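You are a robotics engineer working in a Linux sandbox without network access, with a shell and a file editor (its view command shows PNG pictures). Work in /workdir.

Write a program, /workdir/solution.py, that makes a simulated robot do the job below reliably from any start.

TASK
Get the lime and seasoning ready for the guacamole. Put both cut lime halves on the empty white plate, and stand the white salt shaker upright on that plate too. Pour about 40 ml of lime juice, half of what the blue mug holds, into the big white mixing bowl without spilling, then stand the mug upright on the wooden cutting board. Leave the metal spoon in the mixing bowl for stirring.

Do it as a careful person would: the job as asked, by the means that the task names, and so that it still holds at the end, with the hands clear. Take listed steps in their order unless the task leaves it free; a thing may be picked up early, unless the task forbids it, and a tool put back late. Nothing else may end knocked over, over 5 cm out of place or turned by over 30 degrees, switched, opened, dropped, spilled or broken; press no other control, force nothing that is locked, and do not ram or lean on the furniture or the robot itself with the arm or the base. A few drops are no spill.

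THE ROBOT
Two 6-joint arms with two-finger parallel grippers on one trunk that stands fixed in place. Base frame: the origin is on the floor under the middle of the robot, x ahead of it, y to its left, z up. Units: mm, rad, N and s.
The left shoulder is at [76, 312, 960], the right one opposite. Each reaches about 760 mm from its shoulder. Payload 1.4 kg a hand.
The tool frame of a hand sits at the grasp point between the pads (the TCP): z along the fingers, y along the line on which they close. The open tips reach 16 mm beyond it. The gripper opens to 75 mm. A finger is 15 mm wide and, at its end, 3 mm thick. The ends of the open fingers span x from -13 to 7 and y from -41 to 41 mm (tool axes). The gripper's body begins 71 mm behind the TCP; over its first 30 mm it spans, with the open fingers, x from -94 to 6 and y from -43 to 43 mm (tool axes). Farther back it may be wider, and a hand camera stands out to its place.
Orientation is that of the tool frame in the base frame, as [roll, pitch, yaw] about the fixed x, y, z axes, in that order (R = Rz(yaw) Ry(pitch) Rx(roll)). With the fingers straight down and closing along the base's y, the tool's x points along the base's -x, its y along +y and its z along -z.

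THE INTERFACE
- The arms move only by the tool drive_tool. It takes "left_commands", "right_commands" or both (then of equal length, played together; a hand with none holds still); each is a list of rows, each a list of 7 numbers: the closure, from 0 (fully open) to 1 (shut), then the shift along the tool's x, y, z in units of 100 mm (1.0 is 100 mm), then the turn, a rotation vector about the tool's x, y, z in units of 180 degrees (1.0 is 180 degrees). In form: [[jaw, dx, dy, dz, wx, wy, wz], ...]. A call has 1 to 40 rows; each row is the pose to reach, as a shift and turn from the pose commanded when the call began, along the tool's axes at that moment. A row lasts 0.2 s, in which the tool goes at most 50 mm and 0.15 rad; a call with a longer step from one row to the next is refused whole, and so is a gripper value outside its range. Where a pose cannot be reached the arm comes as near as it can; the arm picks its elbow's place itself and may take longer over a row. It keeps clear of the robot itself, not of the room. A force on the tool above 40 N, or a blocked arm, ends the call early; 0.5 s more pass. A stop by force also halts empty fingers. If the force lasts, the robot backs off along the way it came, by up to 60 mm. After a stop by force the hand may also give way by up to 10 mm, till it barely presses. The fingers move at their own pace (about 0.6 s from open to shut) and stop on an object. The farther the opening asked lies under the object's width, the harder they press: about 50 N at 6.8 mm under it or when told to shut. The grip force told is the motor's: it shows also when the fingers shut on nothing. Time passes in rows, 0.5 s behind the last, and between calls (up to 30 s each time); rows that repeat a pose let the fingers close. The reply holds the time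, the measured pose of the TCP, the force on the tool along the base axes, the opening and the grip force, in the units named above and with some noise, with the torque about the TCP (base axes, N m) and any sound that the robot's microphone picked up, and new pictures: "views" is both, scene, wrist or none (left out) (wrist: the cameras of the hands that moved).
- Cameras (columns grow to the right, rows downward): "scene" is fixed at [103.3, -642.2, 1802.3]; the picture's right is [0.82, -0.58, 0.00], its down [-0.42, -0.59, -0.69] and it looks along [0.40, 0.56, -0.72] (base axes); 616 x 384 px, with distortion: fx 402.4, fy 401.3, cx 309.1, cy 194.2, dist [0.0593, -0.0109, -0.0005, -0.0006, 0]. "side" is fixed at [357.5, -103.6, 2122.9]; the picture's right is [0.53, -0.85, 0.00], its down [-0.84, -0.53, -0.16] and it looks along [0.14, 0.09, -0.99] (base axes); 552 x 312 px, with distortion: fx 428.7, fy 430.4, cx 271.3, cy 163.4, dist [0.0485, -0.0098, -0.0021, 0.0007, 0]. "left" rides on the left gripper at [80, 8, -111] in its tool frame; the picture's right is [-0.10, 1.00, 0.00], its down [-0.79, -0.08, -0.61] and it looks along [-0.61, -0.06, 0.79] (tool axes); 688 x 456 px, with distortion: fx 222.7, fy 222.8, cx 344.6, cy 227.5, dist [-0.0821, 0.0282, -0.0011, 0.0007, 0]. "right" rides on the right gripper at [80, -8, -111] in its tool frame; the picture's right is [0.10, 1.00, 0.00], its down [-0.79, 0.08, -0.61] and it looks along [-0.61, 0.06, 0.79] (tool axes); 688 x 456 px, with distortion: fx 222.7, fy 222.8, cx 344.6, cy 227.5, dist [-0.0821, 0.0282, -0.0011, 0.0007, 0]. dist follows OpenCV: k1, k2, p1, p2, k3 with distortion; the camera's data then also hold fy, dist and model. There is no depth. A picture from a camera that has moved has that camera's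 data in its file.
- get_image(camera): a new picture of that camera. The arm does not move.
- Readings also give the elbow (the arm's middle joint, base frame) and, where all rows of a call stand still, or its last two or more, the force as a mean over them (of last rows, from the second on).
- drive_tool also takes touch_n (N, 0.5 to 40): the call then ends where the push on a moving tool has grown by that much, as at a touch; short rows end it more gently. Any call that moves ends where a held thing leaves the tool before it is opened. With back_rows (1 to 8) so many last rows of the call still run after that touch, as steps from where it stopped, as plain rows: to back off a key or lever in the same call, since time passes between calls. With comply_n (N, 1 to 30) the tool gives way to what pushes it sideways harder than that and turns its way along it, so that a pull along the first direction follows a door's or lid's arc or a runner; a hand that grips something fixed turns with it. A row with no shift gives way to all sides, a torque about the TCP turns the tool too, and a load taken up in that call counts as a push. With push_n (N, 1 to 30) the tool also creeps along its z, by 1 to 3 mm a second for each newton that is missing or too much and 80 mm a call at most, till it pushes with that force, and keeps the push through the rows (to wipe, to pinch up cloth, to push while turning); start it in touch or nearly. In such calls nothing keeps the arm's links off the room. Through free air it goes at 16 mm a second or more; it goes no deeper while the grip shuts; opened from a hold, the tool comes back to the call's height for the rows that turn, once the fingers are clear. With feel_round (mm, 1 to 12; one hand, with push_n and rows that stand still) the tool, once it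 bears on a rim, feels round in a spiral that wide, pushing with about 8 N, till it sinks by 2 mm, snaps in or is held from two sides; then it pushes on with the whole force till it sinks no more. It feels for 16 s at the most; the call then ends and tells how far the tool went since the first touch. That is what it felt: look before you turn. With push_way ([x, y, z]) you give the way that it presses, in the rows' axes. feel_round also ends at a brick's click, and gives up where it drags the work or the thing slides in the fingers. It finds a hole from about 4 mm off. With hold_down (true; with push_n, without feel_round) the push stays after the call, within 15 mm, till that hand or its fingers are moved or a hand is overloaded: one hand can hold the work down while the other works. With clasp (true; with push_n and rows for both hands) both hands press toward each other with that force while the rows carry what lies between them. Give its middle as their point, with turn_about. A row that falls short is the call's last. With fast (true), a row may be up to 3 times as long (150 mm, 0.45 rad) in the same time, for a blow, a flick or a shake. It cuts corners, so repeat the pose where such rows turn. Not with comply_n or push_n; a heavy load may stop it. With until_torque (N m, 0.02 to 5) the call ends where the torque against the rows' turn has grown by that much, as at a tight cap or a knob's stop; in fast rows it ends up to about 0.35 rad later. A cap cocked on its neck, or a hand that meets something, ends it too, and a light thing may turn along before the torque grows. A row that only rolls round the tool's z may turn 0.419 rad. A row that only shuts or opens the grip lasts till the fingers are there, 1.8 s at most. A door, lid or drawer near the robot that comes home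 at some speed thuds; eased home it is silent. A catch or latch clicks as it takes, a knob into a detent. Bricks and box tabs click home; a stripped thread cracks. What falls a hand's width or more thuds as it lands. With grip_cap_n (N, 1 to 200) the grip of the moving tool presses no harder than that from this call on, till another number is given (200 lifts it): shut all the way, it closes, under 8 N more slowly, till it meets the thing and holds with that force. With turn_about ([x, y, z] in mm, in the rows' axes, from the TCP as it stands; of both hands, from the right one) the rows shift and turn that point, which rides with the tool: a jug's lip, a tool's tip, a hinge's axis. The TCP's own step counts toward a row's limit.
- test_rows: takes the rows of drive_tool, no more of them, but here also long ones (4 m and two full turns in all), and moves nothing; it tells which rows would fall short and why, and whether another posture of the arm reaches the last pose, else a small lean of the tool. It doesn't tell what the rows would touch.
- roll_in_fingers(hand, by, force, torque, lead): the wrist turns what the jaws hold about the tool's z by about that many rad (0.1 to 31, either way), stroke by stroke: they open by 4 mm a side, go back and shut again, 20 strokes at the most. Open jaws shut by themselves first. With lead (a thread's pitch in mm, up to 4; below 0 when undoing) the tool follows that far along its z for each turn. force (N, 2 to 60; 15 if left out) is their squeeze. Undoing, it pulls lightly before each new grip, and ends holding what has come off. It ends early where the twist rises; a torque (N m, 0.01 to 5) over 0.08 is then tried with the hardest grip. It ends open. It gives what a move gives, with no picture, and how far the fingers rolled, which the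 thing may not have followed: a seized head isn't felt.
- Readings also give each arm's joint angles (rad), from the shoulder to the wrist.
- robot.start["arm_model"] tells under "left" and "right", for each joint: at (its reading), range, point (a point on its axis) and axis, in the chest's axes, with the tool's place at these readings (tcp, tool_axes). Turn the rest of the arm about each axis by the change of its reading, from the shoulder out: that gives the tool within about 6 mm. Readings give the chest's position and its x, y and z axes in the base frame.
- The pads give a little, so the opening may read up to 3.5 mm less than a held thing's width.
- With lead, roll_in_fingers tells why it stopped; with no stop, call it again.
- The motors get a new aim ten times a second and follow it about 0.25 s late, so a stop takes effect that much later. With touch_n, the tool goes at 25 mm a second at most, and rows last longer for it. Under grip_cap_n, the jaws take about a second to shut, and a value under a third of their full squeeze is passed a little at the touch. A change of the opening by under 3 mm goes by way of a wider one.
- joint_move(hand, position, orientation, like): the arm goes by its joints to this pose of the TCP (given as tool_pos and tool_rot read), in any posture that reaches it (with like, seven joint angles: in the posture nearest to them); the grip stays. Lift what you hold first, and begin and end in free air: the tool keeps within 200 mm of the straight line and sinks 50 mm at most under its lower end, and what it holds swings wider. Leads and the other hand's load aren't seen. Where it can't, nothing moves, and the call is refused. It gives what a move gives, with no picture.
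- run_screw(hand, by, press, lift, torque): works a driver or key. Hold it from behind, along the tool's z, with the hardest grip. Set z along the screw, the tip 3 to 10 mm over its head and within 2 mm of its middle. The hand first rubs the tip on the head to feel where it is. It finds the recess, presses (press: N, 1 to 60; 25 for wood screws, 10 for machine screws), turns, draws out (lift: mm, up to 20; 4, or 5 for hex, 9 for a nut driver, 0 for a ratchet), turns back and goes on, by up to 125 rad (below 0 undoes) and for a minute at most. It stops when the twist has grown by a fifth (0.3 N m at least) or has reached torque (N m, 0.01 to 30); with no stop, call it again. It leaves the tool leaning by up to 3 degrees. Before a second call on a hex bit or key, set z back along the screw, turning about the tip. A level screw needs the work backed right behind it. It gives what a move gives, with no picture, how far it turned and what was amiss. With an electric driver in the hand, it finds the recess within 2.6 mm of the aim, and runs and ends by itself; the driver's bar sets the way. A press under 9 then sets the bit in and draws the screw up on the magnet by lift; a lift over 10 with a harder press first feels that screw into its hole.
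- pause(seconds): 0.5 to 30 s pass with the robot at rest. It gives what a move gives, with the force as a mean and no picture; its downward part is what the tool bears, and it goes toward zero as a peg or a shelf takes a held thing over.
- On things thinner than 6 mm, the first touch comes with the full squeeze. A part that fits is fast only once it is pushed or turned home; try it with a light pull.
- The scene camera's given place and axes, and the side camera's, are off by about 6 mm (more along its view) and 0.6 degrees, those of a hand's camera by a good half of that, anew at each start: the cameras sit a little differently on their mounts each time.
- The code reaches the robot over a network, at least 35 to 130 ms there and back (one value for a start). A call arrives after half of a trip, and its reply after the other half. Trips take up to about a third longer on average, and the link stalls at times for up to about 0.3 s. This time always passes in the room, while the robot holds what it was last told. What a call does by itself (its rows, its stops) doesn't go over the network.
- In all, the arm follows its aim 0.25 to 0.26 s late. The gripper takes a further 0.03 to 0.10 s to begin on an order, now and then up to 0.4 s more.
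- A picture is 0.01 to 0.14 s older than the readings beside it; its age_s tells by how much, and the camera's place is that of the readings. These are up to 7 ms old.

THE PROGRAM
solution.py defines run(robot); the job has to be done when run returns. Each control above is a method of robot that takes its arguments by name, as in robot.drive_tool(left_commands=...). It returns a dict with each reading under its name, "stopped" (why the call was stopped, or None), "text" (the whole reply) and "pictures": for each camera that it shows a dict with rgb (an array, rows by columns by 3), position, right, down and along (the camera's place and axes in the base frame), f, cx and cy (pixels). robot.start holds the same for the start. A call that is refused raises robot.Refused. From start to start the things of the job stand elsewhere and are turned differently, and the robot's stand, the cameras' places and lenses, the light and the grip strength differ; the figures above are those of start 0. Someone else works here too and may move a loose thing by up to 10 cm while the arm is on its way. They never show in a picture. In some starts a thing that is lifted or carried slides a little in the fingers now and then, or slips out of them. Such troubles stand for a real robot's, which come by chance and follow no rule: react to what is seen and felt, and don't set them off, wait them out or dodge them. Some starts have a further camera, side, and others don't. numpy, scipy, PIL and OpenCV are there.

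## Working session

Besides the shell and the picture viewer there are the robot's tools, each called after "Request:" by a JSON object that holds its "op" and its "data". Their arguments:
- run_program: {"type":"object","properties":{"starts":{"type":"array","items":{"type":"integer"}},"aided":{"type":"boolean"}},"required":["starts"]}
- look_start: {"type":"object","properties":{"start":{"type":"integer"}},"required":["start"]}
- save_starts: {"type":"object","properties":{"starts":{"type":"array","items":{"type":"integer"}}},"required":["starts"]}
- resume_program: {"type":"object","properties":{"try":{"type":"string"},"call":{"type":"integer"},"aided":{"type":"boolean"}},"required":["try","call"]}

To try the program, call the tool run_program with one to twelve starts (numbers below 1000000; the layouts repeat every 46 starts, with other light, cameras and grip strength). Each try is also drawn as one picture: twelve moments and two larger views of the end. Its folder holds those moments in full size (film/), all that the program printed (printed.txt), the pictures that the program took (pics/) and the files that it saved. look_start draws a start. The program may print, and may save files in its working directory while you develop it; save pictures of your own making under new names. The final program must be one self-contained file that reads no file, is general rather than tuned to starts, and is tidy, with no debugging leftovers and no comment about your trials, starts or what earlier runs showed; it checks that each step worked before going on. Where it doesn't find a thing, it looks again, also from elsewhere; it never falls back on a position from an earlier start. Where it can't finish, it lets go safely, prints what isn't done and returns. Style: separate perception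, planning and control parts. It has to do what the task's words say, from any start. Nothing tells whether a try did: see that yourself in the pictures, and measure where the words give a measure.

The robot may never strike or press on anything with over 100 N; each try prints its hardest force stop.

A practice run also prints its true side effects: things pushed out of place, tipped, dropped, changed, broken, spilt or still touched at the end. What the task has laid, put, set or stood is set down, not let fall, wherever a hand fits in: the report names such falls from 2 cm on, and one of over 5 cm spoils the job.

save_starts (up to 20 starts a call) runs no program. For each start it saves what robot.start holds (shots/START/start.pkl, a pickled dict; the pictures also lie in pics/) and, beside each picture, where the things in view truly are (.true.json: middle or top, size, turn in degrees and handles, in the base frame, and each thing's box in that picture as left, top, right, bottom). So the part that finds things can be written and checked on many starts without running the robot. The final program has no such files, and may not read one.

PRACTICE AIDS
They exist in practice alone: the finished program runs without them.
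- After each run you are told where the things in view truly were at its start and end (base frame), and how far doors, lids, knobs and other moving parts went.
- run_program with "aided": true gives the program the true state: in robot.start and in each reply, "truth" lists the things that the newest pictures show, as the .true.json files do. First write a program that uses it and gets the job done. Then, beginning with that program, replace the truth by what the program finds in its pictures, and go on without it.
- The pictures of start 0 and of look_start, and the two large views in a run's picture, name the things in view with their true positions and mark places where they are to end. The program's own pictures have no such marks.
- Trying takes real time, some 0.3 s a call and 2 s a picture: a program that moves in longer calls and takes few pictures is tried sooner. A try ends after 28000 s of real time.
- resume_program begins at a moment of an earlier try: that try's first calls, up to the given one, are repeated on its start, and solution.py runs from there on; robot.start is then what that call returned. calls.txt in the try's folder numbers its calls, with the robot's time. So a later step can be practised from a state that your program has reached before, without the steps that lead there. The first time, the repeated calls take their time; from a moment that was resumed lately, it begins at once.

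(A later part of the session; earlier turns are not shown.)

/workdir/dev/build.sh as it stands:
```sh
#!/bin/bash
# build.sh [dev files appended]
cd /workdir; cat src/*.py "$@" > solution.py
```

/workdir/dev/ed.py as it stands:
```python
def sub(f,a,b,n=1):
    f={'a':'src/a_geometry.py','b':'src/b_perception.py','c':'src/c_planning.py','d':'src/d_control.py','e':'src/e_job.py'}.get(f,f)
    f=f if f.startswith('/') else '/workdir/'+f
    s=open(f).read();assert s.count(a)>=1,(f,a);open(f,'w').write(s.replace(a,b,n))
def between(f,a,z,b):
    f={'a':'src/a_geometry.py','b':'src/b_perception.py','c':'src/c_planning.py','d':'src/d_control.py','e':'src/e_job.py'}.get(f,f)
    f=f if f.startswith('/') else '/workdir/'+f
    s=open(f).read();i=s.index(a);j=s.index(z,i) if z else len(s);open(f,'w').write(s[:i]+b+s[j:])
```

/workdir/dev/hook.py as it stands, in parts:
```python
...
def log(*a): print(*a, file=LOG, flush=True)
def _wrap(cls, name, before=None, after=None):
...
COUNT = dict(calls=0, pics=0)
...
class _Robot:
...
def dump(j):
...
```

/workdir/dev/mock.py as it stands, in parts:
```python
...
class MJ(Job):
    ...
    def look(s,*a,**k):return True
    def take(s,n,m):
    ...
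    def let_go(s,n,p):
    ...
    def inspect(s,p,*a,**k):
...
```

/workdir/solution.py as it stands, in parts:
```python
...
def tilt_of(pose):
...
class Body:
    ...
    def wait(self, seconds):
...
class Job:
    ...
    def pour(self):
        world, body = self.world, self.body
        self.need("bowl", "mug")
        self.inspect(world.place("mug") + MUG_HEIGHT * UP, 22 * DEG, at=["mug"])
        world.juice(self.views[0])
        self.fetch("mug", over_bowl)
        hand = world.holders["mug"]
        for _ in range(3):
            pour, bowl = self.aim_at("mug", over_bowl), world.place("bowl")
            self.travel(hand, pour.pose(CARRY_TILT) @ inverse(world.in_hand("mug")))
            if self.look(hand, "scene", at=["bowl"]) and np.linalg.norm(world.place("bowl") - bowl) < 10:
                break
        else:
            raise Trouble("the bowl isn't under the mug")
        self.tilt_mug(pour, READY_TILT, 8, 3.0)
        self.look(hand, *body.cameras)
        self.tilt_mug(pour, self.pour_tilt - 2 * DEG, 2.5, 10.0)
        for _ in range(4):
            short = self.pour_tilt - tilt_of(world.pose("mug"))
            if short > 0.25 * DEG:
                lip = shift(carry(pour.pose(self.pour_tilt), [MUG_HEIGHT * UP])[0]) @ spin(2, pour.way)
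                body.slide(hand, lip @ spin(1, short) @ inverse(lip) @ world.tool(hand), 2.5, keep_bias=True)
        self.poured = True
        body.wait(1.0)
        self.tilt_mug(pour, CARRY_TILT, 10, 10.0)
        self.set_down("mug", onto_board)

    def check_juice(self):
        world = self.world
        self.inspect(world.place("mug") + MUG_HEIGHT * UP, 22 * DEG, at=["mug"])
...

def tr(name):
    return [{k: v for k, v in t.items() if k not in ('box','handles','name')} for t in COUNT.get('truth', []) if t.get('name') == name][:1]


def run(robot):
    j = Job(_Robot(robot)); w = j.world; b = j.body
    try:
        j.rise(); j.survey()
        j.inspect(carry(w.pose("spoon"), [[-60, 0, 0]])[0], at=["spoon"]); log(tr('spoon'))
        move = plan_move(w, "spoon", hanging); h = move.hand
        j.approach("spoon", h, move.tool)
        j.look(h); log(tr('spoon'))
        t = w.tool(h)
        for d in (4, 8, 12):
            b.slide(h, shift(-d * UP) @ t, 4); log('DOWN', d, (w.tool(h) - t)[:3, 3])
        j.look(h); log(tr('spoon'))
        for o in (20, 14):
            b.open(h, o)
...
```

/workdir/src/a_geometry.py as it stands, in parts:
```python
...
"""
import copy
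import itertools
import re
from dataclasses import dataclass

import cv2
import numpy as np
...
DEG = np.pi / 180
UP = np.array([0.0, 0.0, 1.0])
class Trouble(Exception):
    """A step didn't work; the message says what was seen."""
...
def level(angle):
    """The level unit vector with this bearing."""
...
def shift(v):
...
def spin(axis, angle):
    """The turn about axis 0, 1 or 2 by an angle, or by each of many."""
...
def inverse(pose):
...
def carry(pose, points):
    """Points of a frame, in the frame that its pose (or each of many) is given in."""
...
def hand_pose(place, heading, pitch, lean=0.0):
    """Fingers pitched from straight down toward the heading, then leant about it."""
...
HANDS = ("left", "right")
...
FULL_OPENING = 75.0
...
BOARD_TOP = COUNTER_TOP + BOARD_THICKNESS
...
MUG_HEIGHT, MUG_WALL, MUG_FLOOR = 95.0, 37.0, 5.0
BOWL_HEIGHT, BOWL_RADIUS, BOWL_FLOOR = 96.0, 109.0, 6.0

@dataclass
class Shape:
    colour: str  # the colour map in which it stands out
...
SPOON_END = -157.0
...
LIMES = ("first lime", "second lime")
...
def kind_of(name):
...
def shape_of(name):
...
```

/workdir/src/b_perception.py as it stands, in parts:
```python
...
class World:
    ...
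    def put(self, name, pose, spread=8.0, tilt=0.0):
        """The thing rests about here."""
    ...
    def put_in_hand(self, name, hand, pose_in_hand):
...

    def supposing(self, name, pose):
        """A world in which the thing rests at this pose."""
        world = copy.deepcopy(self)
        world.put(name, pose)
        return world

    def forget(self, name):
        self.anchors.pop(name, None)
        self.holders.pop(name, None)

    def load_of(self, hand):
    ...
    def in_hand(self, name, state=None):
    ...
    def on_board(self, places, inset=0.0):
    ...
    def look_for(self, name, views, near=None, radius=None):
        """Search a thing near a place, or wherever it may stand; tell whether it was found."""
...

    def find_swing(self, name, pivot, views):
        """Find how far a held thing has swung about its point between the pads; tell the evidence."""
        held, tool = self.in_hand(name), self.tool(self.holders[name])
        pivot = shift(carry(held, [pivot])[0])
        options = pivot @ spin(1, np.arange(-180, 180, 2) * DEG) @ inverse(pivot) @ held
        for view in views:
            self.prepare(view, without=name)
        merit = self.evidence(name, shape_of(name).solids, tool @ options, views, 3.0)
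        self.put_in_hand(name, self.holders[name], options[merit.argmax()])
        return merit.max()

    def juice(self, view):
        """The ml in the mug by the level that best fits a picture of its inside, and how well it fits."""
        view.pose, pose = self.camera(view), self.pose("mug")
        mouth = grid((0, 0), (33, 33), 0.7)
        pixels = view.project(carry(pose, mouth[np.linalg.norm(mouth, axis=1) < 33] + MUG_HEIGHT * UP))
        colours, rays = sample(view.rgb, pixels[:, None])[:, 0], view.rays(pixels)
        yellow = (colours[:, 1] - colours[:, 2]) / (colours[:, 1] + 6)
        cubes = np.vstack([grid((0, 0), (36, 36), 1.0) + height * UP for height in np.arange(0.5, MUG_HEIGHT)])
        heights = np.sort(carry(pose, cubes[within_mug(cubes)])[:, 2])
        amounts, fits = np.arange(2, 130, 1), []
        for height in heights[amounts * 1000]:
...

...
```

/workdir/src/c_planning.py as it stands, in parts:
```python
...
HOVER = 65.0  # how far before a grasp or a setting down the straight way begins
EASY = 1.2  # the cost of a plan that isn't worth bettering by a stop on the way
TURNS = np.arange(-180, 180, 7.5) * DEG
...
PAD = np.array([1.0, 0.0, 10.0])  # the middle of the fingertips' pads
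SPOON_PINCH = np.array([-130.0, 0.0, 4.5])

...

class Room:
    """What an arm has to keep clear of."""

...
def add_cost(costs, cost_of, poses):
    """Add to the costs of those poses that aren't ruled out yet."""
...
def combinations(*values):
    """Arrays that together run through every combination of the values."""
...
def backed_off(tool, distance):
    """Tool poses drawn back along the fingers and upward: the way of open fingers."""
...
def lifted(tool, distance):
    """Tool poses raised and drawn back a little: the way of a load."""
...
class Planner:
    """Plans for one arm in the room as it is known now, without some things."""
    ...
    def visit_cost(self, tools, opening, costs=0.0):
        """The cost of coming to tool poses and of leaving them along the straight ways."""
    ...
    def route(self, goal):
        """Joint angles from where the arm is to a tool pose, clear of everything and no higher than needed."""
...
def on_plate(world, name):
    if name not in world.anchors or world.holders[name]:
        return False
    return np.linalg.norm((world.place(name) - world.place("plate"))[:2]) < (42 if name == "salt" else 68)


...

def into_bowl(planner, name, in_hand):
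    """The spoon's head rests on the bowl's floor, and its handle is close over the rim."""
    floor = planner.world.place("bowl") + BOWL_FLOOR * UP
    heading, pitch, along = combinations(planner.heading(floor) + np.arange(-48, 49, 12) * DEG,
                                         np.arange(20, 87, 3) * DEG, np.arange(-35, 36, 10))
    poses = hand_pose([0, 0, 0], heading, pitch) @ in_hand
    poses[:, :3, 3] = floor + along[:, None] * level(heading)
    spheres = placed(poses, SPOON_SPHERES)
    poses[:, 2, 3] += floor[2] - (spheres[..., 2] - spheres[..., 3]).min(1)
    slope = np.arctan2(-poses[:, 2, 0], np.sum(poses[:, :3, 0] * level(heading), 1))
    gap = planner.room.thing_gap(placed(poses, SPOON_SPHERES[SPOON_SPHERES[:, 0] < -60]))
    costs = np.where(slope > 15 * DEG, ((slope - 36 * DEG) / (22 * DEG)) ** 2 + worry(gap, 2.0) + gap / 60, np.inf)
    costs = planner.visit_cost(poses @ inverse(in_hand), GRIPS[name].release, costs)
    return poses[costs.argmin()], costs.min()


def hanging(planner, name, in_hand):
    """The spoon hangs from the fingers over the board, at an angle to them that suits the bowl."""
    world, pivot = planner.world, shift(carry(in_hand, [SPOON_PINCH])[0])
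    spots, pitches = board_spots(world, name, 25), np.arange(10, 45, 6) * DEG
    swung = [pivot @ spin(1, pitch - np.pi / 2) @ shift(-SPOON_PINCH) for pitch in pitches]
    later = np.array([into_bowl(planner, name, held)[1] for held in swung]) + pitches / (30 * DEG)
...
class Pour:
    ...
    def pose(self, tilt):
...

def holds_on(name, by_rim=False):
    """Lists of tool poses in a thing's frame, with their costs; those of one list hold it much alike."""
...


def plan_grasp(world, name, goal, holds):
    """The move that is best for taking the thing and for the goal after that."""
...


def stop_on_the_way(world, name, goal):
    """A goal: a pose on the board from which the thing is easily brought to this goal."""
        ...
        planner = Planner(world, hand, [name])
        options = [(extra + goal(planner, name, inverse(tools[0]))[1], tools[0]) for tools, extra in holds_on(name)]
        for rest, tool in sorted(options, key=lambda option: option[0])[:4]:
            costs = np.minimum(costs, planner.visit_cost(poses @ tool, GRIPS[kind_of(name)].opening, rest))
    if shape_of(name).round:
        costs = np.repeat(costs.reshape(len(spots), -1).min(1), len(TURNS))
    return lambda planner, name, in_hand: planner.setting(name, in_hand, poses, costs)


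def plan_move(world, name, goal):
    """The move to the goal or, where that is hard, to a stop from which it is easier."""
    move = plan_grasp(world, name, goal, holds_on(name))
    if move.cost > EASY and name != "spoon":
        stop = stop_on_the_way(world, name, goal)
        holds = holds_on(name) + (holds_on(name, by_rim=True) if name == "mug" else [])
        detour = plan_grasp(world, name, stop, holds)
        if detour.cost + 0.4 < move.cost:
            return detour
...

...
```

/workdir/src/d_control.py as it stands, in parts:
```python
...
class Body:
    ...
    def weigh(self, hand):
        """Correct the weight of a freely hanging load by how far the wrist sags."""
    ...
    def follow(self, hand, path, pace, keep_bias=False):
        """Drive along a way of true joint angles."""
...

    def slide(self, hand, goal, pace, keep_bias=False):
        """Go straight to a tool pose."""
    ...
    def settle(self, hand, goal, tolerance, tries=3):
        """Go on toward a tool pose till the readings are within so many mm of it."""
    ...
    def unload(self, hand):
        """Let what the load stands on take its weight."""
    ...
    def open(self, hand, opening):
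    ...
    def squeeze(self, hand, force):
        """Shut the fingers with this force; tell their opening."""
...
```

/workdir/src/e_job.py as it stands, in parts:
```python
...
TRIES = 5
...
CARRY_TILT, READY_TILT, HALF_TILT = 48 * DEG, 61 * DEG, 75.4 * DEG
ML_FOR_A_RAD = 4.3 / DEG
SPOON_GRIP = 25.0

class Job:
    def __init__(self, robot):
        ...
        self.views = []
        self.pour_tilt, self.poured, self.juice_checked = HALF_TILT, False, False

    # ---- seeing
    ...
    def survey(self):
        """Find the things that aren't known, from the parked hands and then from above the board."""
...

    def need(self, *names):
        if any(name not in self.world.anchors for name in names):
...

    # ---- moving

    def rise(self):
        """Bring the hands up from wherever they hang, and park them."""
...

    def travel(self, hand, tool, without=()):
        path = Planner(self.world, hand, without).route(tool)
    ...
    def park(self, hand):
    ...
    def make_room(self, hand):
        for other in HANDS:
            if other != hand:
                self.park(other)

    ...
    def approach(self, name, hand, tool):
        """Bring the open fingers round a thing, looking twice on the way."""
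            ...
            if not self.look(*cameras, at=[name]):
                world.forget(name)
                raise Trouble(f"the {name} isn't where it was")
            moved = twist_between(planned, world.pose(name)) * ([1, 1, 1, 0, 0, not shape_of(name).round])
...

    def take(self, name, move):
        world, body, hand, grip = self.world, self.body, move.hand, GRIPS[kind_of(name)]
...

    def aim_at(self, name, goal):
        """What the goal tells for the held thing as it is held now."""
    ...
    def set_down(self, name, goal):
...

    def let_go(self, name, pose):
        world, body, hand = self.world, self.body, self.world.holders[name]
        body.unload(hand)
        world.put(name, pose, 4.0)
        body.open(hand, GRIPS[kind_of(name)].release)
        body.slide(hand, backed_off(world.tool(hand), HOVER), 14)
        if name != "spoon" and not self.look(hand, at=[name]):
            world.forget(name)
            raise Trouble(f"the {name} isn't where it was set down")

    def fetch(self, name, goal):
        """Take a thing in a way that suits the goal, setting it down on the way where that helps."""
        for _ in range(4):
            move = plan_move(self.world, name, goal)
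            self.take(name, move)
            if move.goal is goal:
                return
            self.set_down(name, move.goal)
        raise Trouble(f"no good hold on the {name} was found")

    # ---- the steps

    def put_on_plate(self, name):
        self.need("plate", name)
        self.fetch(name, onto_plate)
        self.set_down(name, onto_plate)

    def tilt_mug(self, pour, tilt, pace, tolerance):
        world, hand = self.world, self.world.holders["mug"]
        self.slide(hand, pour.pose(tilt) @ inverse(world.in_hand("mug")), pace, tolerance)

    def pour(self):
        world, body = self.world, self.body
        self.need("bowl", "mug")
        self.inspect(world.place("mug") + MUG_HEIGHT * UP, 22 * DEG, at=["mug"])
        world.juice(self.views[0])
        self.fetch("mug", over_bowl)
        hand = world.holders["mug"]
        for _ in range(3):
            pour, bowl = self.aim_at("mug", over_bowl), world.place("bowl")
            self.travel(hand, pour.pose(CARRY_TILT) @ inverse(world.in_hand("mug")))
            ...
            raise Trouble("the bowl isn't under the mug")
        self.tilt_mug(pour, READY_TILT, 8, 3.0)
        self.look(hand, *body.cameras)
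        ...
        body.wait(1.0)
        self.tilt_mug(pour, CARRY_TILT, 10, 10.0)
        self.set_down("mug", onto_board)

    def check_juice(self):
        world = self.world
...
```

```bash
cd /workdir && sed -n '/^PARK/,$p' runs/011_start38/log.txt | grep -v "^  File\|^    [a-z~].*(" | cut -c1-230 | head -50; echo; sed -n '/^PARK/,$p' runs/011_start6/log.txt | grep -v "settled\|^  File"| cut -c1-230 | head -75
```

```text
PARK right cpu 15
    call 8 t=24.3 l rows 16 at [ 587.2  148.  1036.9] p41 lead [ 2.8 -1.9 -1.8] F [-5.2, 2.7, -2.6] w 75.0 g 0.1 
   settled [ 0.7 -0.1 -1. ]
  see 9 left dtool [ 2.   1.1 -5. ] [ 0.5  0.5 -0.1] boa:0.22/1.00 bow:0.67/0.94 mug:0.40/0.93 spo:0.58/0.93
[{'centre': [583.0, 161.0, 944.0], 'size': [189.0, 39.0, 18.0], 'yaw': 179.0, 'tilt': 0, 'foot_top_z': [935.0, 953.0]}]
PARK right cpu 19
    call 10 t=29.4 l rows 2 at [ 591.1  149.1 1032.9] p41 lead [ 0.9 -1.9 -2.7] F [-6.9, 2.3, -4.0] w 33.4 g 0.1 
    call 11 t=30.8 l rows 4 at [ 607.6  166.4 1002. ] p48 lead [0.8 3.  6.1] F [7.7, -2.6, 2.9] w 33.4 g 0.0 
   settled [1.  0.1 4.2]
  see 12 left dtool [-0.8 -2.1 -1.1] [-0.1  0.2 -0.1] boa:0.22/0.97 bow:0.49/0.93 mug:0.33/1.00 spo:0.63/0.94
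  see 13 scene dtool [0. 0. 0.] [0. 0. 0.] boa:0.67/0.87 bow:0.68/0.98 mug:0.10/1.00 pla:1.00/1.00 sal:0.36/1.00 spo:0.95/0.84
    call 14 t=34.4 l rows 6 at [626.9 163.9 975.9] p48 lead [ 5.3  1.3 -0.6] F [-7.3, 1.8, -0.8] w 33.4 g 0.0 
    call 15 t=35.8 l rows 4 at [629.9 162.2 974. ] p49 lead [-0.   0.5 -9.2] F [-0.1, 0.2, 1.7] w 33.4 g 0.1 
    call 16 t=36.9 l rows 3 at [628.2 163.2 969.9] p48 lead [-1.6  2.1 -8.6] F [0.5, 0.3, 2.6] w 33.4 g 0.0 
   settled [-0.1 -0.2  1.8]
  see 17 left dtool [0.2 0.4 0.3] [ 0.  -0.1 -0.1] boa:0.19/0.93 bow:0.50/0.89 mug:0.27/1.00 spo:0.66/0.83
    call 18 t=39.3 l rows 5 at [638.1 160.2 950.2] p48 lead [ 4.3 -1.3 -1.2] F [-5.9, 1.1, -0.7] w 33.4 g 0.0 
    call 19 t=40.4 l rows 3 at [642.6 160.5 951.7] p48 lead [ 2.4  0.3 -2.8] F [-7.1, 0.8, -1.3] w 33.4 g 0.2 
    call 20 t=41.8 l rows 4 at [641.6 158.1 950.1] p48 lead [-4.4 -0.5 -1.1] F [1.5, -0.8, 0.1] w 33.4 g 0.0 
    call 21 t=43.0 l rows 3 at [640.6 159.8 950.1] p48 lead [-4.5  1.9 -1.3] F [6.4, -2.7, 3.0] w 33.4 g 0.0 
   settled [-0.5 -0.  -0. ]
  see 22 left dtool [ 0.8  0.7 -0.3] [0.1 0.  0. ] boa:0.19/0.97 bow:0.55/0.72 mug:0.20/1.00 pla:0.15/0.57 spo:0.59/0.70
[{'centre': [583.0, 161.0, 944.0], 'size': [189.0, 39.0, 18.0], 'yaw': 179.0, 'tilt': 0, 'foot_top_z': [935.0, 953.0]}]
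    call 23 t=45.3 l rows 5 at [644.6 159.4 949.4] p49 lead [-4.1  0.4 -4.4] F [5.3, -0.9, 2.5] w 33.4 g 0.0 
DOWN 4 [ 3.3 -0.4 -0.4]
    call 24 t=47.1 l rows 6 at [646.1 158.  948.8] p50 lead [ -6.3   0.3 -14. ] F [1.8, -1.0, 2.8] w 33.4 g 0.1 
DOWN 8 [ 4.8 -1.8 -1. ]
    call 25 t=48.8 l rows 6 at [648.9 159.2 948.3] p51 lead [-10.1   2.6 -18.8] F [3.9, -1.2, 3.9] w 33.4 g 0.0 
DOWN 12 [ 7.7 -0.7 -1.5]
  see 26 left dtool [-0.4 -0.2  0.4] [-0.  -0.1  0. ] boa:0.20/1.00 bow:0.53/0.76 mug:0.16/1.00 pla:0.27/0.54 spo:0.53/0.69
[{'centre': [583.0, 161.0, 944.0], 'size': [189.0, 39.0, 18.0], 'yaw': 179.0, 'tilt': 0, 'foot_top_z': [935.0, 953.0]}]
    call 27 t=50.6 l rows 2 at [648.6 159.1 948.8] p51 lead [-10.2   2.5 -18.8] F [4.8, -1.1, 3.4] w 19.3 g 0.0 
    call 28 t=51.8 l rows 2 at [648.8 158.7 948.8] p51 lead [-10.4   2.9 -18.8] F [3.7, -0.7, 3.4] w 13.3 g 0.0 
    call 29 t=53.7 l rows 3 at [648.8 159.  948.7] p51 lead [-10.4   2.6 -18.7] F [-2.9, 0.0, 0.8] w 11.9 g 8.3 {'grip_cap_n': 6}
  see 30 left dtool [0.2 0.1 0.2] [ 0. -0. -0.] boa:0.21/0.97 bow:0.56/0.82 mug:0.16/1.00 pla:0.27/0.38 spo:0.51/0.58
[{'centre': [584.0, 166.0, 944.0], 'size': [189.0, 39.0, 18.0], 'yaw': 175.0, 'tilt': 0, 'foot_top_z': [935.0, 953.0]}]
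    call 31 t=57.3 l rows 12 at [ 627.7  160.7 1013. ] p48 lead [0.4 0.1 6.4] F [-8.4, 1.8, -5.6] w 11.8 g 7.0 
  see 32 left dtool [-0.1  0.5 -0.4] [0.  0.1 0. ] boa:0.21/0.93 bow:0.66/0.98 mug:0.16/1.00 spo:0.59/0.38
    held spoon foot [ 495.5  162.6 1004.8] tilt 17.9 moved [ 0.4 -0.2  0.4] [ 0.5 14.9 -0.1]
[{'centre': [567.0, 177.0, 975.0], 'size': [189.0, 39.0, 18.0], 'yaw': 169.0, 'tilt': 25, 'foot_top_z': [925.0, 1024.0]}]
    !! stopped in row 4 (left hand): the held thing left the tool; the commanded pose is now the measured one stopped in row 4 (left hand): the held thing left the tool; the commanded pose is now the measured one
Traceback (most recent call last):
<run_path>.Trouble: the left arm was stopped: stopped in row 4 (left hand): the held thing left the tool; the commanded pose is now the measured one


PARK right cpu 15
    call 8 t=24.0 l rows 15 at [ 576.4  172.2 1013.3] p41 lead [ 3.7 -1.6 -0.1] F [-5.6, 2.3, -2.0] w 75.1 g 0.0 
  see 9 left dtool [ 1.4  1.9 -6.4] [ 0.1  0.3 -0.5] boa:0.24/1.00 bow:0.73/0.83 mug:0.34/0.94 sec:0.39/0.89 sal:0.67/0.81 spo:0.62/0.92
[{'centre': [542.0, 185.0, 944.0], 'size': [189.0, 39.0, 18.0], 'yaw': -9.0, 'tilt': 0, 'foot_top_z': [935.0, 953.0]}]
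PARK right cpu 28
    call 10 t=37.7 l rows 2 at [ 580.5  173.2 1007.7] p41 lead [ 1.  -0.7 -0.7] F [-5.8, 1.5, -2.7] w 34.0 g 0.2 
    call 11 t=39.7 l rows 7 at [ 444.6  201.4 1007.9] p40 lead [0.3 0.1 2.8] F [3.9, -0.7, 2.1] w 34.0 g 0.0 
  see 12 left dtool [ 0.7 -0.3  0.7] [-0.1  0.1 -0.2] boa:0.63/0.91 bow:0.58/0.70 mug:0.66/0.76 pla:0.49/0.75 fir:0.52/1.00 spo:0.88/0.86
  see 13 scene dtool [0. 0. 0.] [0. 0. 0.] boa:0.45/1.00 bow:1.00/0.94 mug:0.18/1.00 pla:1.00/1.00 fir:0.50/1.00 sec:1.00/0.67 sal:1.00/1.00 spo:1.00/0.67
    call 14 t=43.6 l rows 6 at [462.4 199.7 974.8] p40 lead [ 1.6  2.6 -4.6] F [-0.1, -0.5, 2.0] w 34.0 g 0.0 
  see 15 left dtool [-0.8 -0.2  0.5] [-0.1  0.1 -0.3] boa:0.56/0.96 bow:0.46/0.73 mug:0.64/1.00 pla:0.43/0.78 fir:0.48/0.70 spo:0.85/0.84
    call 16 t=46.0 l rows 5 at [474.2 200.  951.4] p40 lead [ 0.8  0.7 -5.2] F [-0.9, -0.2, 2.0] w 34.0 g 0.1 
  see 17 left dtool [ 0.  -0.1  0.2] [ 0.  0. -0.] boa:0.51/0.91 bow:0.35/0.85 mug:0.64/1.00 pla:0.31/0.46 fir:0.41/0.78 spo:0.85/0.80
[{'centre': [542.0, 185.0, 944.0], 'size': [189.0, 39.0, 18.0], 'yaw': -9.0, 'tilt': 0, 'foot_top_z': [935.0, 953.0]}]
    call 18 t=48.0 l rows 4 at [474.6 199.8 950. ] p40 lead [-1.5  1.4 -7.8] F [0.9, -1.3, 2.5] w 34.0 g 0.2 
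DOWN 4 [ 0.3 -0.4 -1.7]
    call 19 t=49.4 l rows 4 at [477.2 199.6 949.8] p41 lead [ -4.2   1.7 -11.5] F [1.1, -1.5, 5.3] w 33.7 g 0.1 
DOWN 8 [ 2.8 -0.6 -1.8]
    call 20 t=51.0 l rows 5 at [479.2 198.3 949.7] p41 lead [ -6.5   2.3 -15.1] F [-0.3, -0.3, 5.4] w 33.9 g 0.1 
DOWN 12 [ 4.8 -1.9 -2. ]
  see 21 left dtool [0.2 0.2 0.1] [-0.  0.  0.] boa:0.53/0.92 bow:0.37/0.81 mug:0.64/1.00 pla:0.29/0.67 fir:0.36/0.62 spo:0.82/0.72
[{'centre': [542.0, 185.0, 944.0], 'size': [189.0, 39.0, 18.0], 'yaw': -9.0, 'tilt': 0, 'foot_top_z': [935.0, 953.0]}]
    call 22 t=52.8 l rows 2 at [479.8 199.3 949.7] p41 lead [ -7.    1.5 -15. ] F [0.8, -0.8, 5.3] w 20.2 g 0.0 
    call 23 t=54.0 l rows 2 at [480.1 199.  949.7] p42 lead [ -7.3   1.8 -15. ] F [0.4, 0.4, 5.0] w 13.9 g 0.1 
    call 24 t=55.1 l rows 3 at [481.1 199.  949.6] p42 lead [ -8.3   1.8 -14.8] F [1.1, 0.0, 4.6] w 11.3 g 7.7 {'grip_cap_n': 6}
  see 25 left dtool [0. 0. 0.] [-0.   0.   0.1] boa:0.53/0.94 bow:0.43/0.79 mug:0.64/1.00 pla:0.26/0.45 fir:0.36/0.75 spo:0.30/0.86
[{'centre': [543.0, 186.0, 944.0], 'size': [189.0, 39.0, 18.0], 'yaw': -9.0, 'tilt': 1, 'foot_top_z': [935.0, 953.0]}]
    call 26 t=58.8 l rows 12 at [ 462.8  201.2 1012.4] p39 lead [ 0.6 -1.7  8.6] F [-0.7, 0.4, -3.2] w 11.3 g 8.0 
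  see 27 left dtool [ 0.4  0.9 -0.2] [0.1 0.  0.1] boa:0.58/1.00 bow:0.64/0.79 mug:0.65/0.79 pla:0.45/0.74 fir:0.48/0.90 spo:0.30/0.10
    held spoon foot [589.7 181.3 991.1] tilt 2.7 moved [0. 0. 0.] [0. 0. 0.]
[{'centre': [521.0, 190.0, 977.0], 'size': [189.0, 39.0, 18.0], 'yaw': -9.0, 'tilt': 27, 'foot_top_z': [927.0, 1028.0]}]
    call 28 t=62.6 l rows 8 at [ 484.4  179.6 1111.1] p33 lead [ 2.1 -3.   0.4] F [-6.3, 2.2, -5.9] w 11.4 g 7.8 
  see 29 left dtool [ 1.5 -0.2  0.3] [ 0. -0.  0.] boa:0.57/0.98 bow:0.62/0.85 mug:0.66/0.96 pla:0.98/1.00 fir:0.29/1.00 sal:0.73/0.96 spo:0.30/0.00
    held spoon foot [ 606.4  144.2 1077.5] tilt 8.5 moved [0. 0. 0.] [0. 0. 0.]
  see 30 scene dtool [0. 0. 0.] [0. 0. 0.] boa:0.54/1.00 bow:1.00/0.94 mug:0.18/1.00 pla:1.00/1.00 fir:0.50/1.00 sec:1.00/0.67 sal:1.00/1.00 spo:0.73/0.13
    held spoon foot [ 606.4  144.3 1077.6] tilt 8.5 moved [0. 0. 0.] [0. 0. 0.]
[{'centre': [523.0, 167.0, 1051.0], 'size': [189.0, 39.0, 18.0], 'yaw': -14.0, 'tilt': 56, 'foot_top_z': [967.0, 1135.0]}]
    call 31 t=65.5 l rows 3 at [ 486.   179.4 1111.5] p33 lead [ 2.  -2.9  0.3] F [-5.1, 1.2, -4.5] w 11.4 g 8.0 {'grip_cap_n': 5}
CAP 5 merit 0.17625479676821043 slope 52.42699710825737 [556.3 158.3 995.4] [{'centre': [523.0, 167.0, 1051.0], 'size': [189.0, 39.0, 18.0], 'yaw': -14.0, 'tilt': 56, 'foot_top_z': [967.0, 1135.0]}]
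    call 35 t=68.8 l rows 3 at [ 485.9  179.2 1111.4] p34 lead [ 2.1 -2.7  0.4] F [0.5, -0.5, 0.7] w 11.5 g 6.4 {'grip_cap_n': 3}
CAP 3 merit 0.16774125513911664 slope 52.39671424162256 [556.2 157.9 995.3] [{'centre': [523.0, 167.0, 1051.0], 'size': [189.0, 39.0, 18.0], 'yaw': -14.0, 'tilt': 56, 'foot_top_z': [967.0, 1135.0]}]
    call 39 t=72.0 l rows 3 at [ 485.9  179.1 1111.3] p34 lead [ 2.1 -2.6  0.5] F [0.9, 0.1, 0.8] w 11.5 g 6.5 {'grip_cap_n': 2}
CAP 2 merit 0.1511887164310421 slope 52.40926980913681 [556.1 157.9 995.2] [{'centre': [523.0, 166.0, 1051.0], 'size': [189.0, 39.0, 18.0], 'yaw': -14.0, 'tilt': 56, 'foot_top_z': [967.0, 1134.0]}]
    call 43 t=75.2 l rows 3 at [ 486.   179.  1111.4] p34 lead [ 2.  -2.5  0.4] F [-1.2, 0.3, -0.8] w 11.5 g 5.5 {'grip_cap_n': 1.2}
CAP 1.2 merit 0.18857285616790953 slope 52.41898093484925 [556.2 157.4 995.1] [{'centre': [523.0, 166.0, 1050.0], 'size': [189.0, 39.0, 18.0], 'yaw': -15.0, 'tilt': 56, 'foot_top_z': [967.0, 1134.0]}]
    call 47 t=78.5 l rows 3 at [ 486.   179.  1111.2] p34 lead [ 2.  -2.5  0.6] F [0.1, -0.3, -0.5] w 10.7 g 22.4 {'grip_cap_n': 25}
CAP 1.2 merit 0.5657394456168758 slope 52.4385160889094 [556.1 157.5 995. ] [{'centre': [523.0, 166.0, 1050.0], 'size': [189.0, 39.0, 18.0], 'yaw': -15.0, 'tilt': 56, 'foot_top_z': [967.0, 1134.0]}]
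  see 51 left dtool [ 0.  -0.1  0.1] [ 0.  0. -0.] boa:0.62/0.91 bow:0.75/0.70 mug:0.67/0.95 pla:1.00/1.00 fir:0.29/1.00 sal:0.76/0.96 spo:1.00/0.53
    held spoon foot [556.2 157.3 995.3] tilt 45.4 moved [-0.2  0.  -0.1] [ 0.2 -7.1  0.3]
SET_DOWN spoon cpu 39
Traceback (most recent call last):
<run_path>.Trouble: there is no place for the spoon in reach
```

```bash
cd /workdir && rm -f dev/m.png && python dev/mont.py dev/m.png 2 1 runs/011_start6/v027.jpg runs/011_start6/v051.jpg runs/011_start38/v030.jpg runs/011_start38/v032.jpg
```

```text
(no output)
```

View /workdir/dev/m.png

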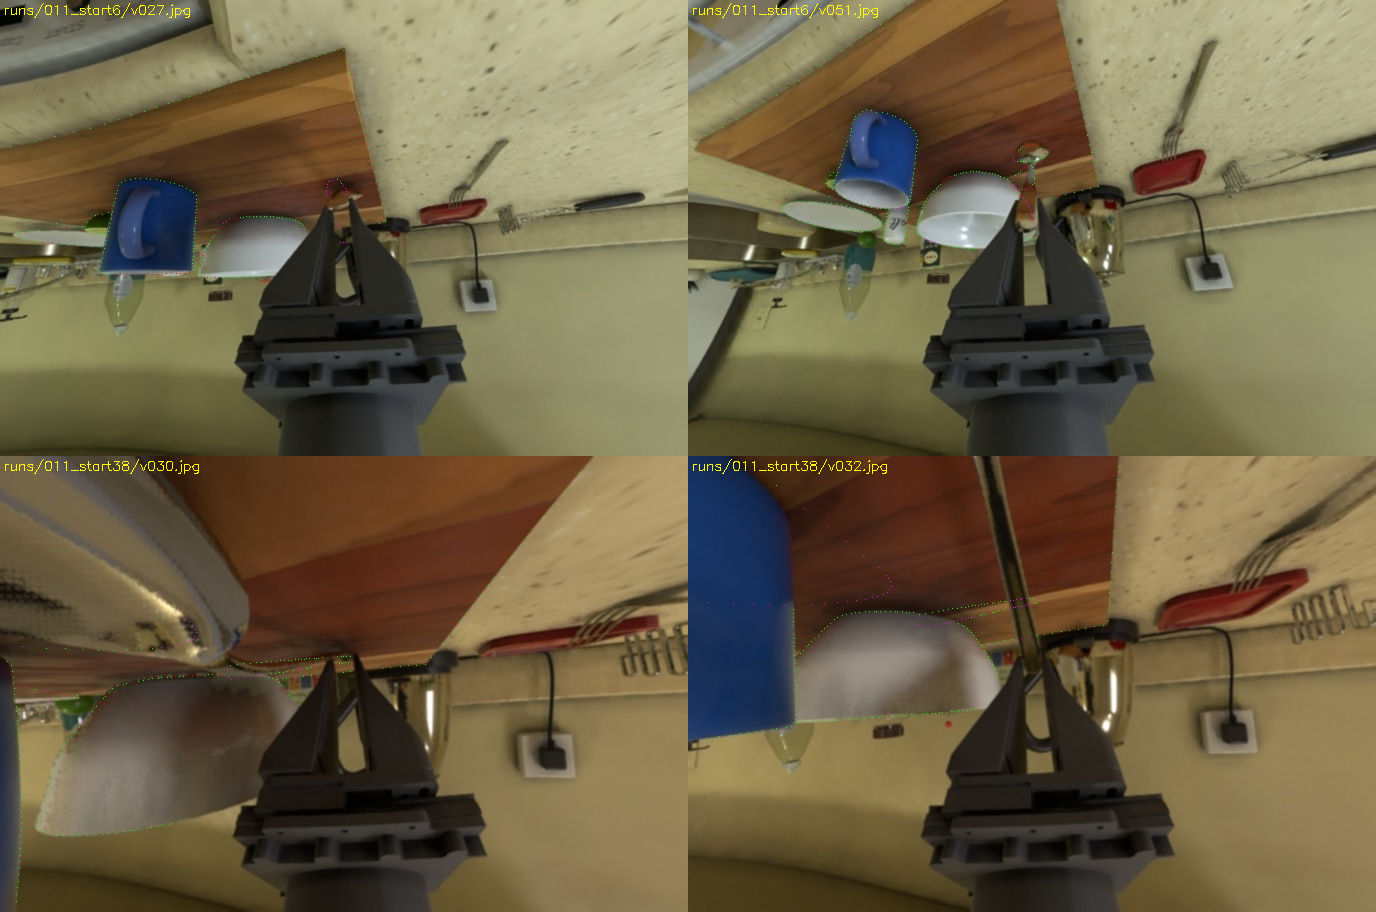

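```bash
cd /workdir/dev && python - <<'E'
from ed import *
between('b','    def find_swing(self','    def juice(self','')
between('b','    def supposing(self','    def forget(self','')
between('c','SPOON_PINCH = np','class Room:','''SPOON_PINCH, SPOON_NECK = np.array([-115.0, 0.0, 6.0]), np.array([-58.0, 0.0, 14.0])
# The pads' way with the hanging spoon, in mm before the bowl's middle and above its floor.
INTO_BOWL = ((65, 258), (55, 152), (92, 141), (122, 117))


@dataclass
class Grip:
    opening: float  # on the way to the thing
    release: float  # on the way from it
    force: float
    widths: tuple  # the openings that a good hold may read
    press: float = 0.0  # how far the fingertips go on down before they shut


GRIPS = {"lime": Grip(74, 62, 14, (36, 54)), "salt": Grip(72, 60, 25, (30, 44)),
         "mug": Grip(36, 32, 60, (0.8, 22)), "spoon": Grip(34, 26, 20, (1.2, 16), 6.0)}


''')
between('c','def into_bowl(','@dataclass\nclass Pour','''def into_bowl(planner, name, in_hand):
    """The spoon's head is led to the bowl's floor and its handle to the near rim; this tells tool poses."""
    floor = planner.world.place("bowl") + BOWL_FLOOR * UP
    heading, pitch = combinations(planner.heading(floor) + np.arange(-24, 25, 8) * DEG, np.arange(72, 100, 4) * DEG)
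    way = np.array([hand_pose(floor - before * level(heading) + height * UP, heading, pitch) @ shift(-PAD)
                    for before, height in INTO_BOWL])
    costs = planner.visit_cost(way[-1], GRIPS[name].release, ((pitch - 84 * DEG) / (25 * DEG)) ** 2)
    for tools in way[:-1]:
        add_cost(costs, lambda tools: 0.3 * planner.cost(tools, 10), tools)
    return way[:, costs.argmin()], costs.min()


def hanging_pose(planner):
    """A tool pose above the hand from which the spoon hangs higher than the bowl's rim."""
    place = planner.world.tool(planner.hand)[:3, 3] * [1, 1, 0] + (BOARD_TOP + BOWL_FLOOR + INTO_BOWL[0][1]) * UP
    back, pitch = combinations(np.arange(0, 200, 20), np.arange(50, 85, 5) * DEG)
    tools = hand_pose(place - back[:, None] * level(planner.heading(place)), planner.heading(place), pitch)
    return tools[np.argmin(planner.cost(tools, 10) + back / 100 + pitch / 5)]


''')
between('c','def holds_on(','def plan_grasp(','''def pinches(point, pitches, depth):
    """Holds on a point of the spoon, from either end, with the fingertips so far below it."""
    askew, pitch = combinations(np.array([0, -10, 10, -20, 20, -30, 30]) * DEG, np.array(pitches) * DEG)
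    place = point + np.outer(6 * np.cos(pitch) + 5 * np.sin(pitch) - depth, UP)
    return [(hand_pose(place, end + askew, pitch) @ shift(-PAD), (askew / (25 * DEG)) ** 2) for end in (0, np.pi)]


def holds_on(name):
    """Lists of tool poses in a thing's frame, with their costs; those of one list hold it much alike."""
    kind = kind_of(name)
    if kind == "lime":
        return [(hand_pose(22 * UP, TURNS, pitch * DEG), 0.0) for pitch in (20, 28, 35, 41, 46, 50, 53)]
    if kind == "salt":
        return [(hand_pose(height * UP, TURNS, pitch * DEG) @ shift([3, 0, -depth]), cost)
                for height, depth, cost in ((68, 0, 0.0), (79, 4, 0.1), (84, 10, 0.5))
                for pitch in (40, 50, 58, 65, 71, 76, 80, 83)]
    if kind == "spoon":
        return pinches(SPOON_PINCH, (32, 0, 8, 16, 24, 38, 43, 47), 4.0)
    return [(hand_pose([[61, 0, 55]], np.pi, pitch * DEG), 0.0) for pitch in (40, 48, 55, 62, 68, 74)]


def holds_for_a_stop(name):
    """Holds that will do for turning a thing or for bringing it nearer."""
    if name == "spoon":
        return [hold for pitch in (15, 30, 40, 46, 51) for hold in pinches(SPOON_NECK, [pitch], 3.0)]
    if name == "salt":
        return holds_on(name) + [(hand_pose(83 * UP, TURNS, pitch * DEG) @ shift([3, 0, -depth]), depth / 15)
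                                 for depth in (15, 19) for pitch in (80, 83, 85)]
    if name == "mug":
        return holds_on(name) + [
            (hand_pose((MUG_HEIGHT - 11) * UP + side * MUG_WALL * level(part + np.pi / 2), part, pitch * DEG)
             @ shift([2, 0, -2]), 0.0)
            for side in (-1, 1) for pitch in (10, 25, 40, 55) for part in np.array_split(TURNS, 16)]
    return holds_on(name)


''')
sub('c','''    if move.cost > EASY and name != "spoon":
        stop = stop_on_the_way(world, name, goal)
        holds = holds_on(name) + (holds_on(name, by_rim=True) if name == "mug" else [])
        detour = plan_grasp(world, name, stop, holds)
''','''    if move.cost > EASY:
        detour = plan_grasp(world, name, stop_on_the_way(world, name, goal), holds_for_a_stop(name))
''')
sub('c','''        options = [(extra + goal(planner, name, inverse(tools[0]))[1], tools[0]) for tools, extra in holds_on(name)]
''','''        options = [(np.min(extra) + goal(planner, name, inverse(tools[0]))[1], tools[0])
                   for tools, extra in holds_on(name)]
''')
sub('c','''    if shape_of(name).round:
        costs = np.repeat''','''    if name == "spoon":
        costs[~world.on_board(carry(poses, [[SPOON_END, 0, 0]])[:, 0], 10)] = np.inf
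    if shape_of(name).round:
        costs = np.repeat''')

sub('e','SPOON_GRIP = 25.0','LOOSE_GRIP = 3.5  # lets the spoon swing down between the pads')
sub('e','''        self.pour_tilt, self.poured, self.juice_checked = HALF_TILT, False, False
''','''        self.last_seen = {}
        self.pour_tilt, self.poured, self.spoon_laid = HALF_TILT, False, False
''')
between('e','    def need(self','    # ---- moving','''    def lose(self, name):
        self.last_seen[name] = self.world.place(name)
        self.world.forget(name)

    def need(self, *names):
        """Find those of the things that aren't known: where they were last seen, and else anywhere."""
        world = self.world
        if all(name in world.anchors for name in names):
            return
        self.make_room(None)
        self.look(*self.body.cameras, *HANDS)
        for name in names:
            if name not in world.anchors and name in self.last_seen:
                world.look_for(name, self.views, self.last_seen[name], 220)
        if any(name not in world.anchors for name in names):
            self.survey()
        for name in names:
            if name not in world.anchors:
                raise Trouble(f"the {name} can't be found")

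''')
sub('e','''            if other != hand:
                self.park(other)''','''            if other != hand and not self.world.load_of(other):
                self.park(other)''')
sub('e','''                world.forget(name)
                raise Trouble(f"the {name} isn't where it was")''','''                self.lose(name)
                raise Trouble(f"the {name} isn't where it was")''')
sub('e','''            world.forget(name)
            raise Trouble(f"the {name} isn't where it was set down")''','''            self.lose(name)
            raise Trouble(f"the {name} isn't where it was set down")''')
between('e','    def take(self','    def aim_at(self','''    def take(self, name, move, force):
        world, body, hand, grip = self.world, self.body, move.hand, GRIPS[kind_of(name)]
        self.approach(name, hand, move.tool)
        if grip.press:
            body.slide(hand, shift(-grip.press * UP) @ world.tool(hand), 4, keep_bias=True)
        width = body.squeeze(hand, force)
        if not grip.widths[0] < width < grip.widths[1]:
            raise Trouble(f"the fingers shut to {width:.0f} mm on the {name}")
        tool = world.tool(hand)
        world.put_in_hand(name, hand, inverse(tool) @ world.pose(name))
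        body.weight[hand] = shape_of(name).weight
        body.slide(hand, lifted(tool, HOVER), 14)
        if force > LOOSE_GRIP:
            body.weigh(hand)
            body.settle(hand, lifted(tool, HOVER), 8.0, 1)
            self.look(hand)

''')
between('e','    def let_go(self','    def tilt_mug(self','''    def let_go(self, name, pose):
        world, body, hand = self.world, self.body, self.world.holders[name]
        body.unload(hand)
        world.put(name, pose, 4.0)
        self.withdraw(hand, GRIPS[kind_of(name)].release)
        if not self.look(hand, at=[name]):
            self.lose(name)
            raise Trouble(f"the {name} isn't where it was set down")

    def withdraw(self, hand, opening):
        self.body.weight[hand] = 0.0
        self.body.open(hand, opening)
        self.body.slide(hand, backed_off(self.world.tool(hand), HOVER), 14)

    def fetch(self, name, goal, force=None):
        """Take a thing in a way that suits the goal, setting it down on the way where that helps."""
        firm = GRIPS[kind_of(name)].force
        if self.world.holders[name]:
            self.set_down(name, onto_board)
        for _ in range(4):
            move = plan_move(self.world, name, goal)
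            if move.goal is goal:
                return self.take(name, move, force or firm)
            self.take(name, move, firm)
            self.set_down(name, move.goal)
        raise Trouble(f"no good hold on the {name} was found")

    # ---- the steps

    def get_ready(self):
        self.rise()
        self.survey()
        self.need("board")

    def put_on_plate(self, name):
        self.need("plate", name)
        if not on_plate(self.world, name):
            self.fetch(name, onto_plate)
            self.set_down(name, onto_plate)

''')
sub('e','''        self.inspect(world.place("mug") + MUG_HEIGHT * UP, 22 * DEG, at=["mug"])
        world.juice(self.views[0])
''','')
sub('e','''        self.tilt_mug(pour, CARRY_TILT, 10, 10.0)
        self.set_down("mug", onto_board)
''','''        self.tilt_mug(pour, CARRY_TILT, 10, 10.0)
''')
between('e','    def check_juice(self',None,'''    def stand_mug(self):
        self.need("mug")
        if not self.world.holders["mug"] and not self.mug_stands():
            self.fetch("mug", onto_board)
        if self.world.holders["mug"]:
            self.set_down("mug", onto_board)

    def lay_spoon(self):
        """Pinched loosely, the spoon hangs head down; floor and rim of the bowl then lean it over."""
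        world, body = self.world, self.body
        self.need("bowl", "spoon")
        if not world.holders["spoon"]:
            self.inspect(carry(world.pose("spoon"), [SPOON_NECK])[0], at=["spoon"])
            self.fetch("spoon", into_bowl, LOOSE_GRIP)
        hand = world.holders["spoon"]
        body.slide(hand, hanging_pose(Planner(world, hand)), 14)
        world.put_in_hand("spoon", hand, shift(PAD) @ spin(1, -25 * DEG) @ spin(2, 0) @ shift(-SPOON_PINCH))
        way = self.come_over_bowl("spoon", into_bowl, lambda way: way[0], 14)
        for tool in way[1:]:
            self.slide(hand, tool, 8, 4.0)
        self.lose("spoon")
        self.withdraw(hand, GRIPS["spoon"].release)
        self.spoon_laid = True

    # ---- what is done

    def mug_stands(self):
        world = self.world
        return "mug" in world.anchors and not world.holders["mug"] and world.on_board(world.place("mug"), 35)

    def steps(self):
        """The steps in their order: what each is for, whether that holds now, and how it is done."""
        world = self.world
        limes = sorted(LIMES, key=lambda name: world.place(name)[0] if name in world.anchors else np.inf)
        return [*((f"the {name} on the plate", on_plate(world, name), partial(self.put_on_plate, name))
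                  for name in (*limes, "salt")),
                ("half of the juice in the bowl", self.poured, self.pour),
                ("the mug on the board", self.poured and self.mug_stands(), self.stand_mug),
                ("the spoon in the bowl", self.spoon_laid, self.lay_spoon)]

    def review(self):
        """Clear the hands away, and see whether all is still in its place."""
        self.make_room(None)
        self.look(*self.body.cameras, *HANDS)

    # ---- coping

    def recover(self):
        """Get the hands out of whatever went wrong, and look how things stand."""
        world, body = self.world, self.body
        for hand in HANDS:
            if world.load_of(hand) and not body.holds(hand):
                self.lose(world.load_of(hand))
            if not world.load_of(hand) and (body.closure[hand] == 1 or world.tool(hand)[2, 3] < BOARD_TOP + 100):
                self.withdraw(hand, min(world.opening[hand] + 25, FULL_OPENING))
        self.look(*body.cameras)

    def attempt(self, step):
        for count in range(TRIES):
            try:
                if count:
                    self.recover()
                return step()
            except Trouble as trouble:
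                print("Trouble:", trouble)
        raise Trouble("too many tries have failed")

    def put_away(self):
        for hand in HANDS:
            if self.world.load_of(hand):
                self.set_down(self.world.load_of(hand), onto_board)
        self.make_room(None)

    def work(self):
        self.attempt(self.get_ready)
        for _ in range(16):
            if all(holds for _, holds, _ in self.steps()):
                self.attempt(self.review)
            left = [step for _, holds, step in self.steps() if not holds]
            if not left:
                return
            self.attempt(left[0])
        raise Trouble("things don't stay in their places")


def run(robot):
    job = Job(robot)
    try:
        job.work()
        print("All is done.")
    except Trouble as trouble:
        print("Giving up:", trouble)
        with contextlib.suppress(Trouble):
            job.attempt(job.put_away)
        print("Not done:", "; ".join(purpose for purpose, holds, _ in job.steps() if not holds))
''')
between('e','        for _ in range(3):\n            pour, bowl','        self.tilt_mug(pour, READY_TILT','''        pour = self.come_over_bowl("mug", over_bowl, lambda pour: pour.pose(CARRY_TILT) @ inverse(world.in_hand("mug")), 22)
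''')
sub('e','    def tilt_mug(self','''    def come_over_bowl(self, name, goal, start_of, pace):
        """Bring a held thing to where its way at the bowl starts, and see that the bowl is still there."""
        world, hand = self.world, self.world.holders[name]
        for _ in range(3):
            way, bowl = self.aim_at(name, goal), world.place("bowl")
            self.travel(hand, start_of(way), pace)
            if self.look(hand, "scene", at=["bowl"]) and np.linalg.norm(world.place("bowl") - bowl) < 10:
                return self.aim_at(name, goal) if name == "spoon" else way
        raise Trouble(f"the bowl isn't under the {name}")

    def tilt_mug(self''')
between('e','    def travel(self','    def slide(self','''    def travel(self, hand, tool, pace=None):
        self.body.follow(hand, Planner(self.world, hand).route(tool), pace or (22 if self.world.load_of(hand) else 34))
        self.body.settle(hand, tool, 8.0, 2)

''')
sub('a','import copy\n','import contextlib\nimport copy\n')
sub('a','from dataclasses import dataclass\n','from dataclasses import dataclass\nfrom functools import partial\n')
sub('c','''    if name not in world.anchors or world.holders[name]:
        return False''','''    if name not in world.anchors or "plate" not in world.anchors or world.holders[name]:
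        return False''')
E
python - <<'E'
exec(open('/workdir/dev/lib.py').read())
t=hand_pose([600,0,1200],0,84*DEG)
for a in (-25,25,-155,155):
    p=t@shift(PAD)@spin(1,a*DEG)@shift(-SPOON_PINCH);print(a,p[:3,3],p[:3,0])
E
```

```text
-25 [ 641.6    0.  1087.3] [ 0.3  0.  -0.9]
25 [ 545.5    0.  1102.5] [-0.5  0.  -0.9]
-155 [ 674.2    0.  1293.4] [0.5 0.  0.9]
155 [ 578.1    0.  1308.6] [-0.3  0.   0.9]
```

```bash
cd /workdir/dev && python - <<'E'
from ed import *
sub('e',' @ spin(2, 0) @',' @')
between('e','        self.tilt_mug(pour, READY_TILT','    def stand_mug(self','''        self.tilt_mug(pour, READY_TILT, 8, 3.0)
        self.look(hand, *body.cameras)
        try:
            self.tilt_mug(pour, self.pour_tilt - 2 * DEG, 2.5, 10.0)
            for _ in range(4):
                short = self.pour_tilt - tilt_of(world.pose("mug"))
                if short > 0.25 * DEG:
                    lip = shift(carry(pour.pose(self.pour_tilt), [MUG_HEIGHT * UP])[0]) @ spin(2, pour.way)
                    body.slide(hand, lip @ spin(1, short) @ inverse(lip) @ world.tool(hand), 2.5, keep_bias=True)
            self.poured = True
            body.wait(1.0)
        finally:
            self.tilt_mug(pour, CARRY_TILT, 10, 10.0)

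''')
open('/workdir/dev/hook.py','a').write('''
def tr(name):
    return [{k: v for k, v in t.items() if k not in ('box', 'handles', 'name', 'size')} for t in COUNT.get('truth', []) if t.get('name') == name][:1]
_wrap(Body, 'wait', None, lambda b, r, s: log('   WAIT tilt', f"{tilt_of(b.world.pose('mug')) / DEG:.2f}", tr('mug'), tr('mixing bowl')))
_wrap(Job, 'stand_mug', None, lambda j, r: log('   MUG', tr('mug'), tr('mixing bowl')))
_wrap(Job, 'review', None, lambda j, r: dump(j))
_wrap(Job, 'get_ready', None, lambda j, r: dump(j))
_print = print
def print(*a, **k):
    if k: return _print(*a, **k)
    log('##', *a); _print(*a)
_run = run
def run(robot):
    try: _run(_Robot(robot))
    except Exception:
        log(traceback.format_exc()); _print(traceback.format_exc()[-400:])
''')
E
cd ..; dev/build.sh dev/hook.py; python -m pyflakes solution.py 2>/dev/null | head
```

```text
(no output)
```

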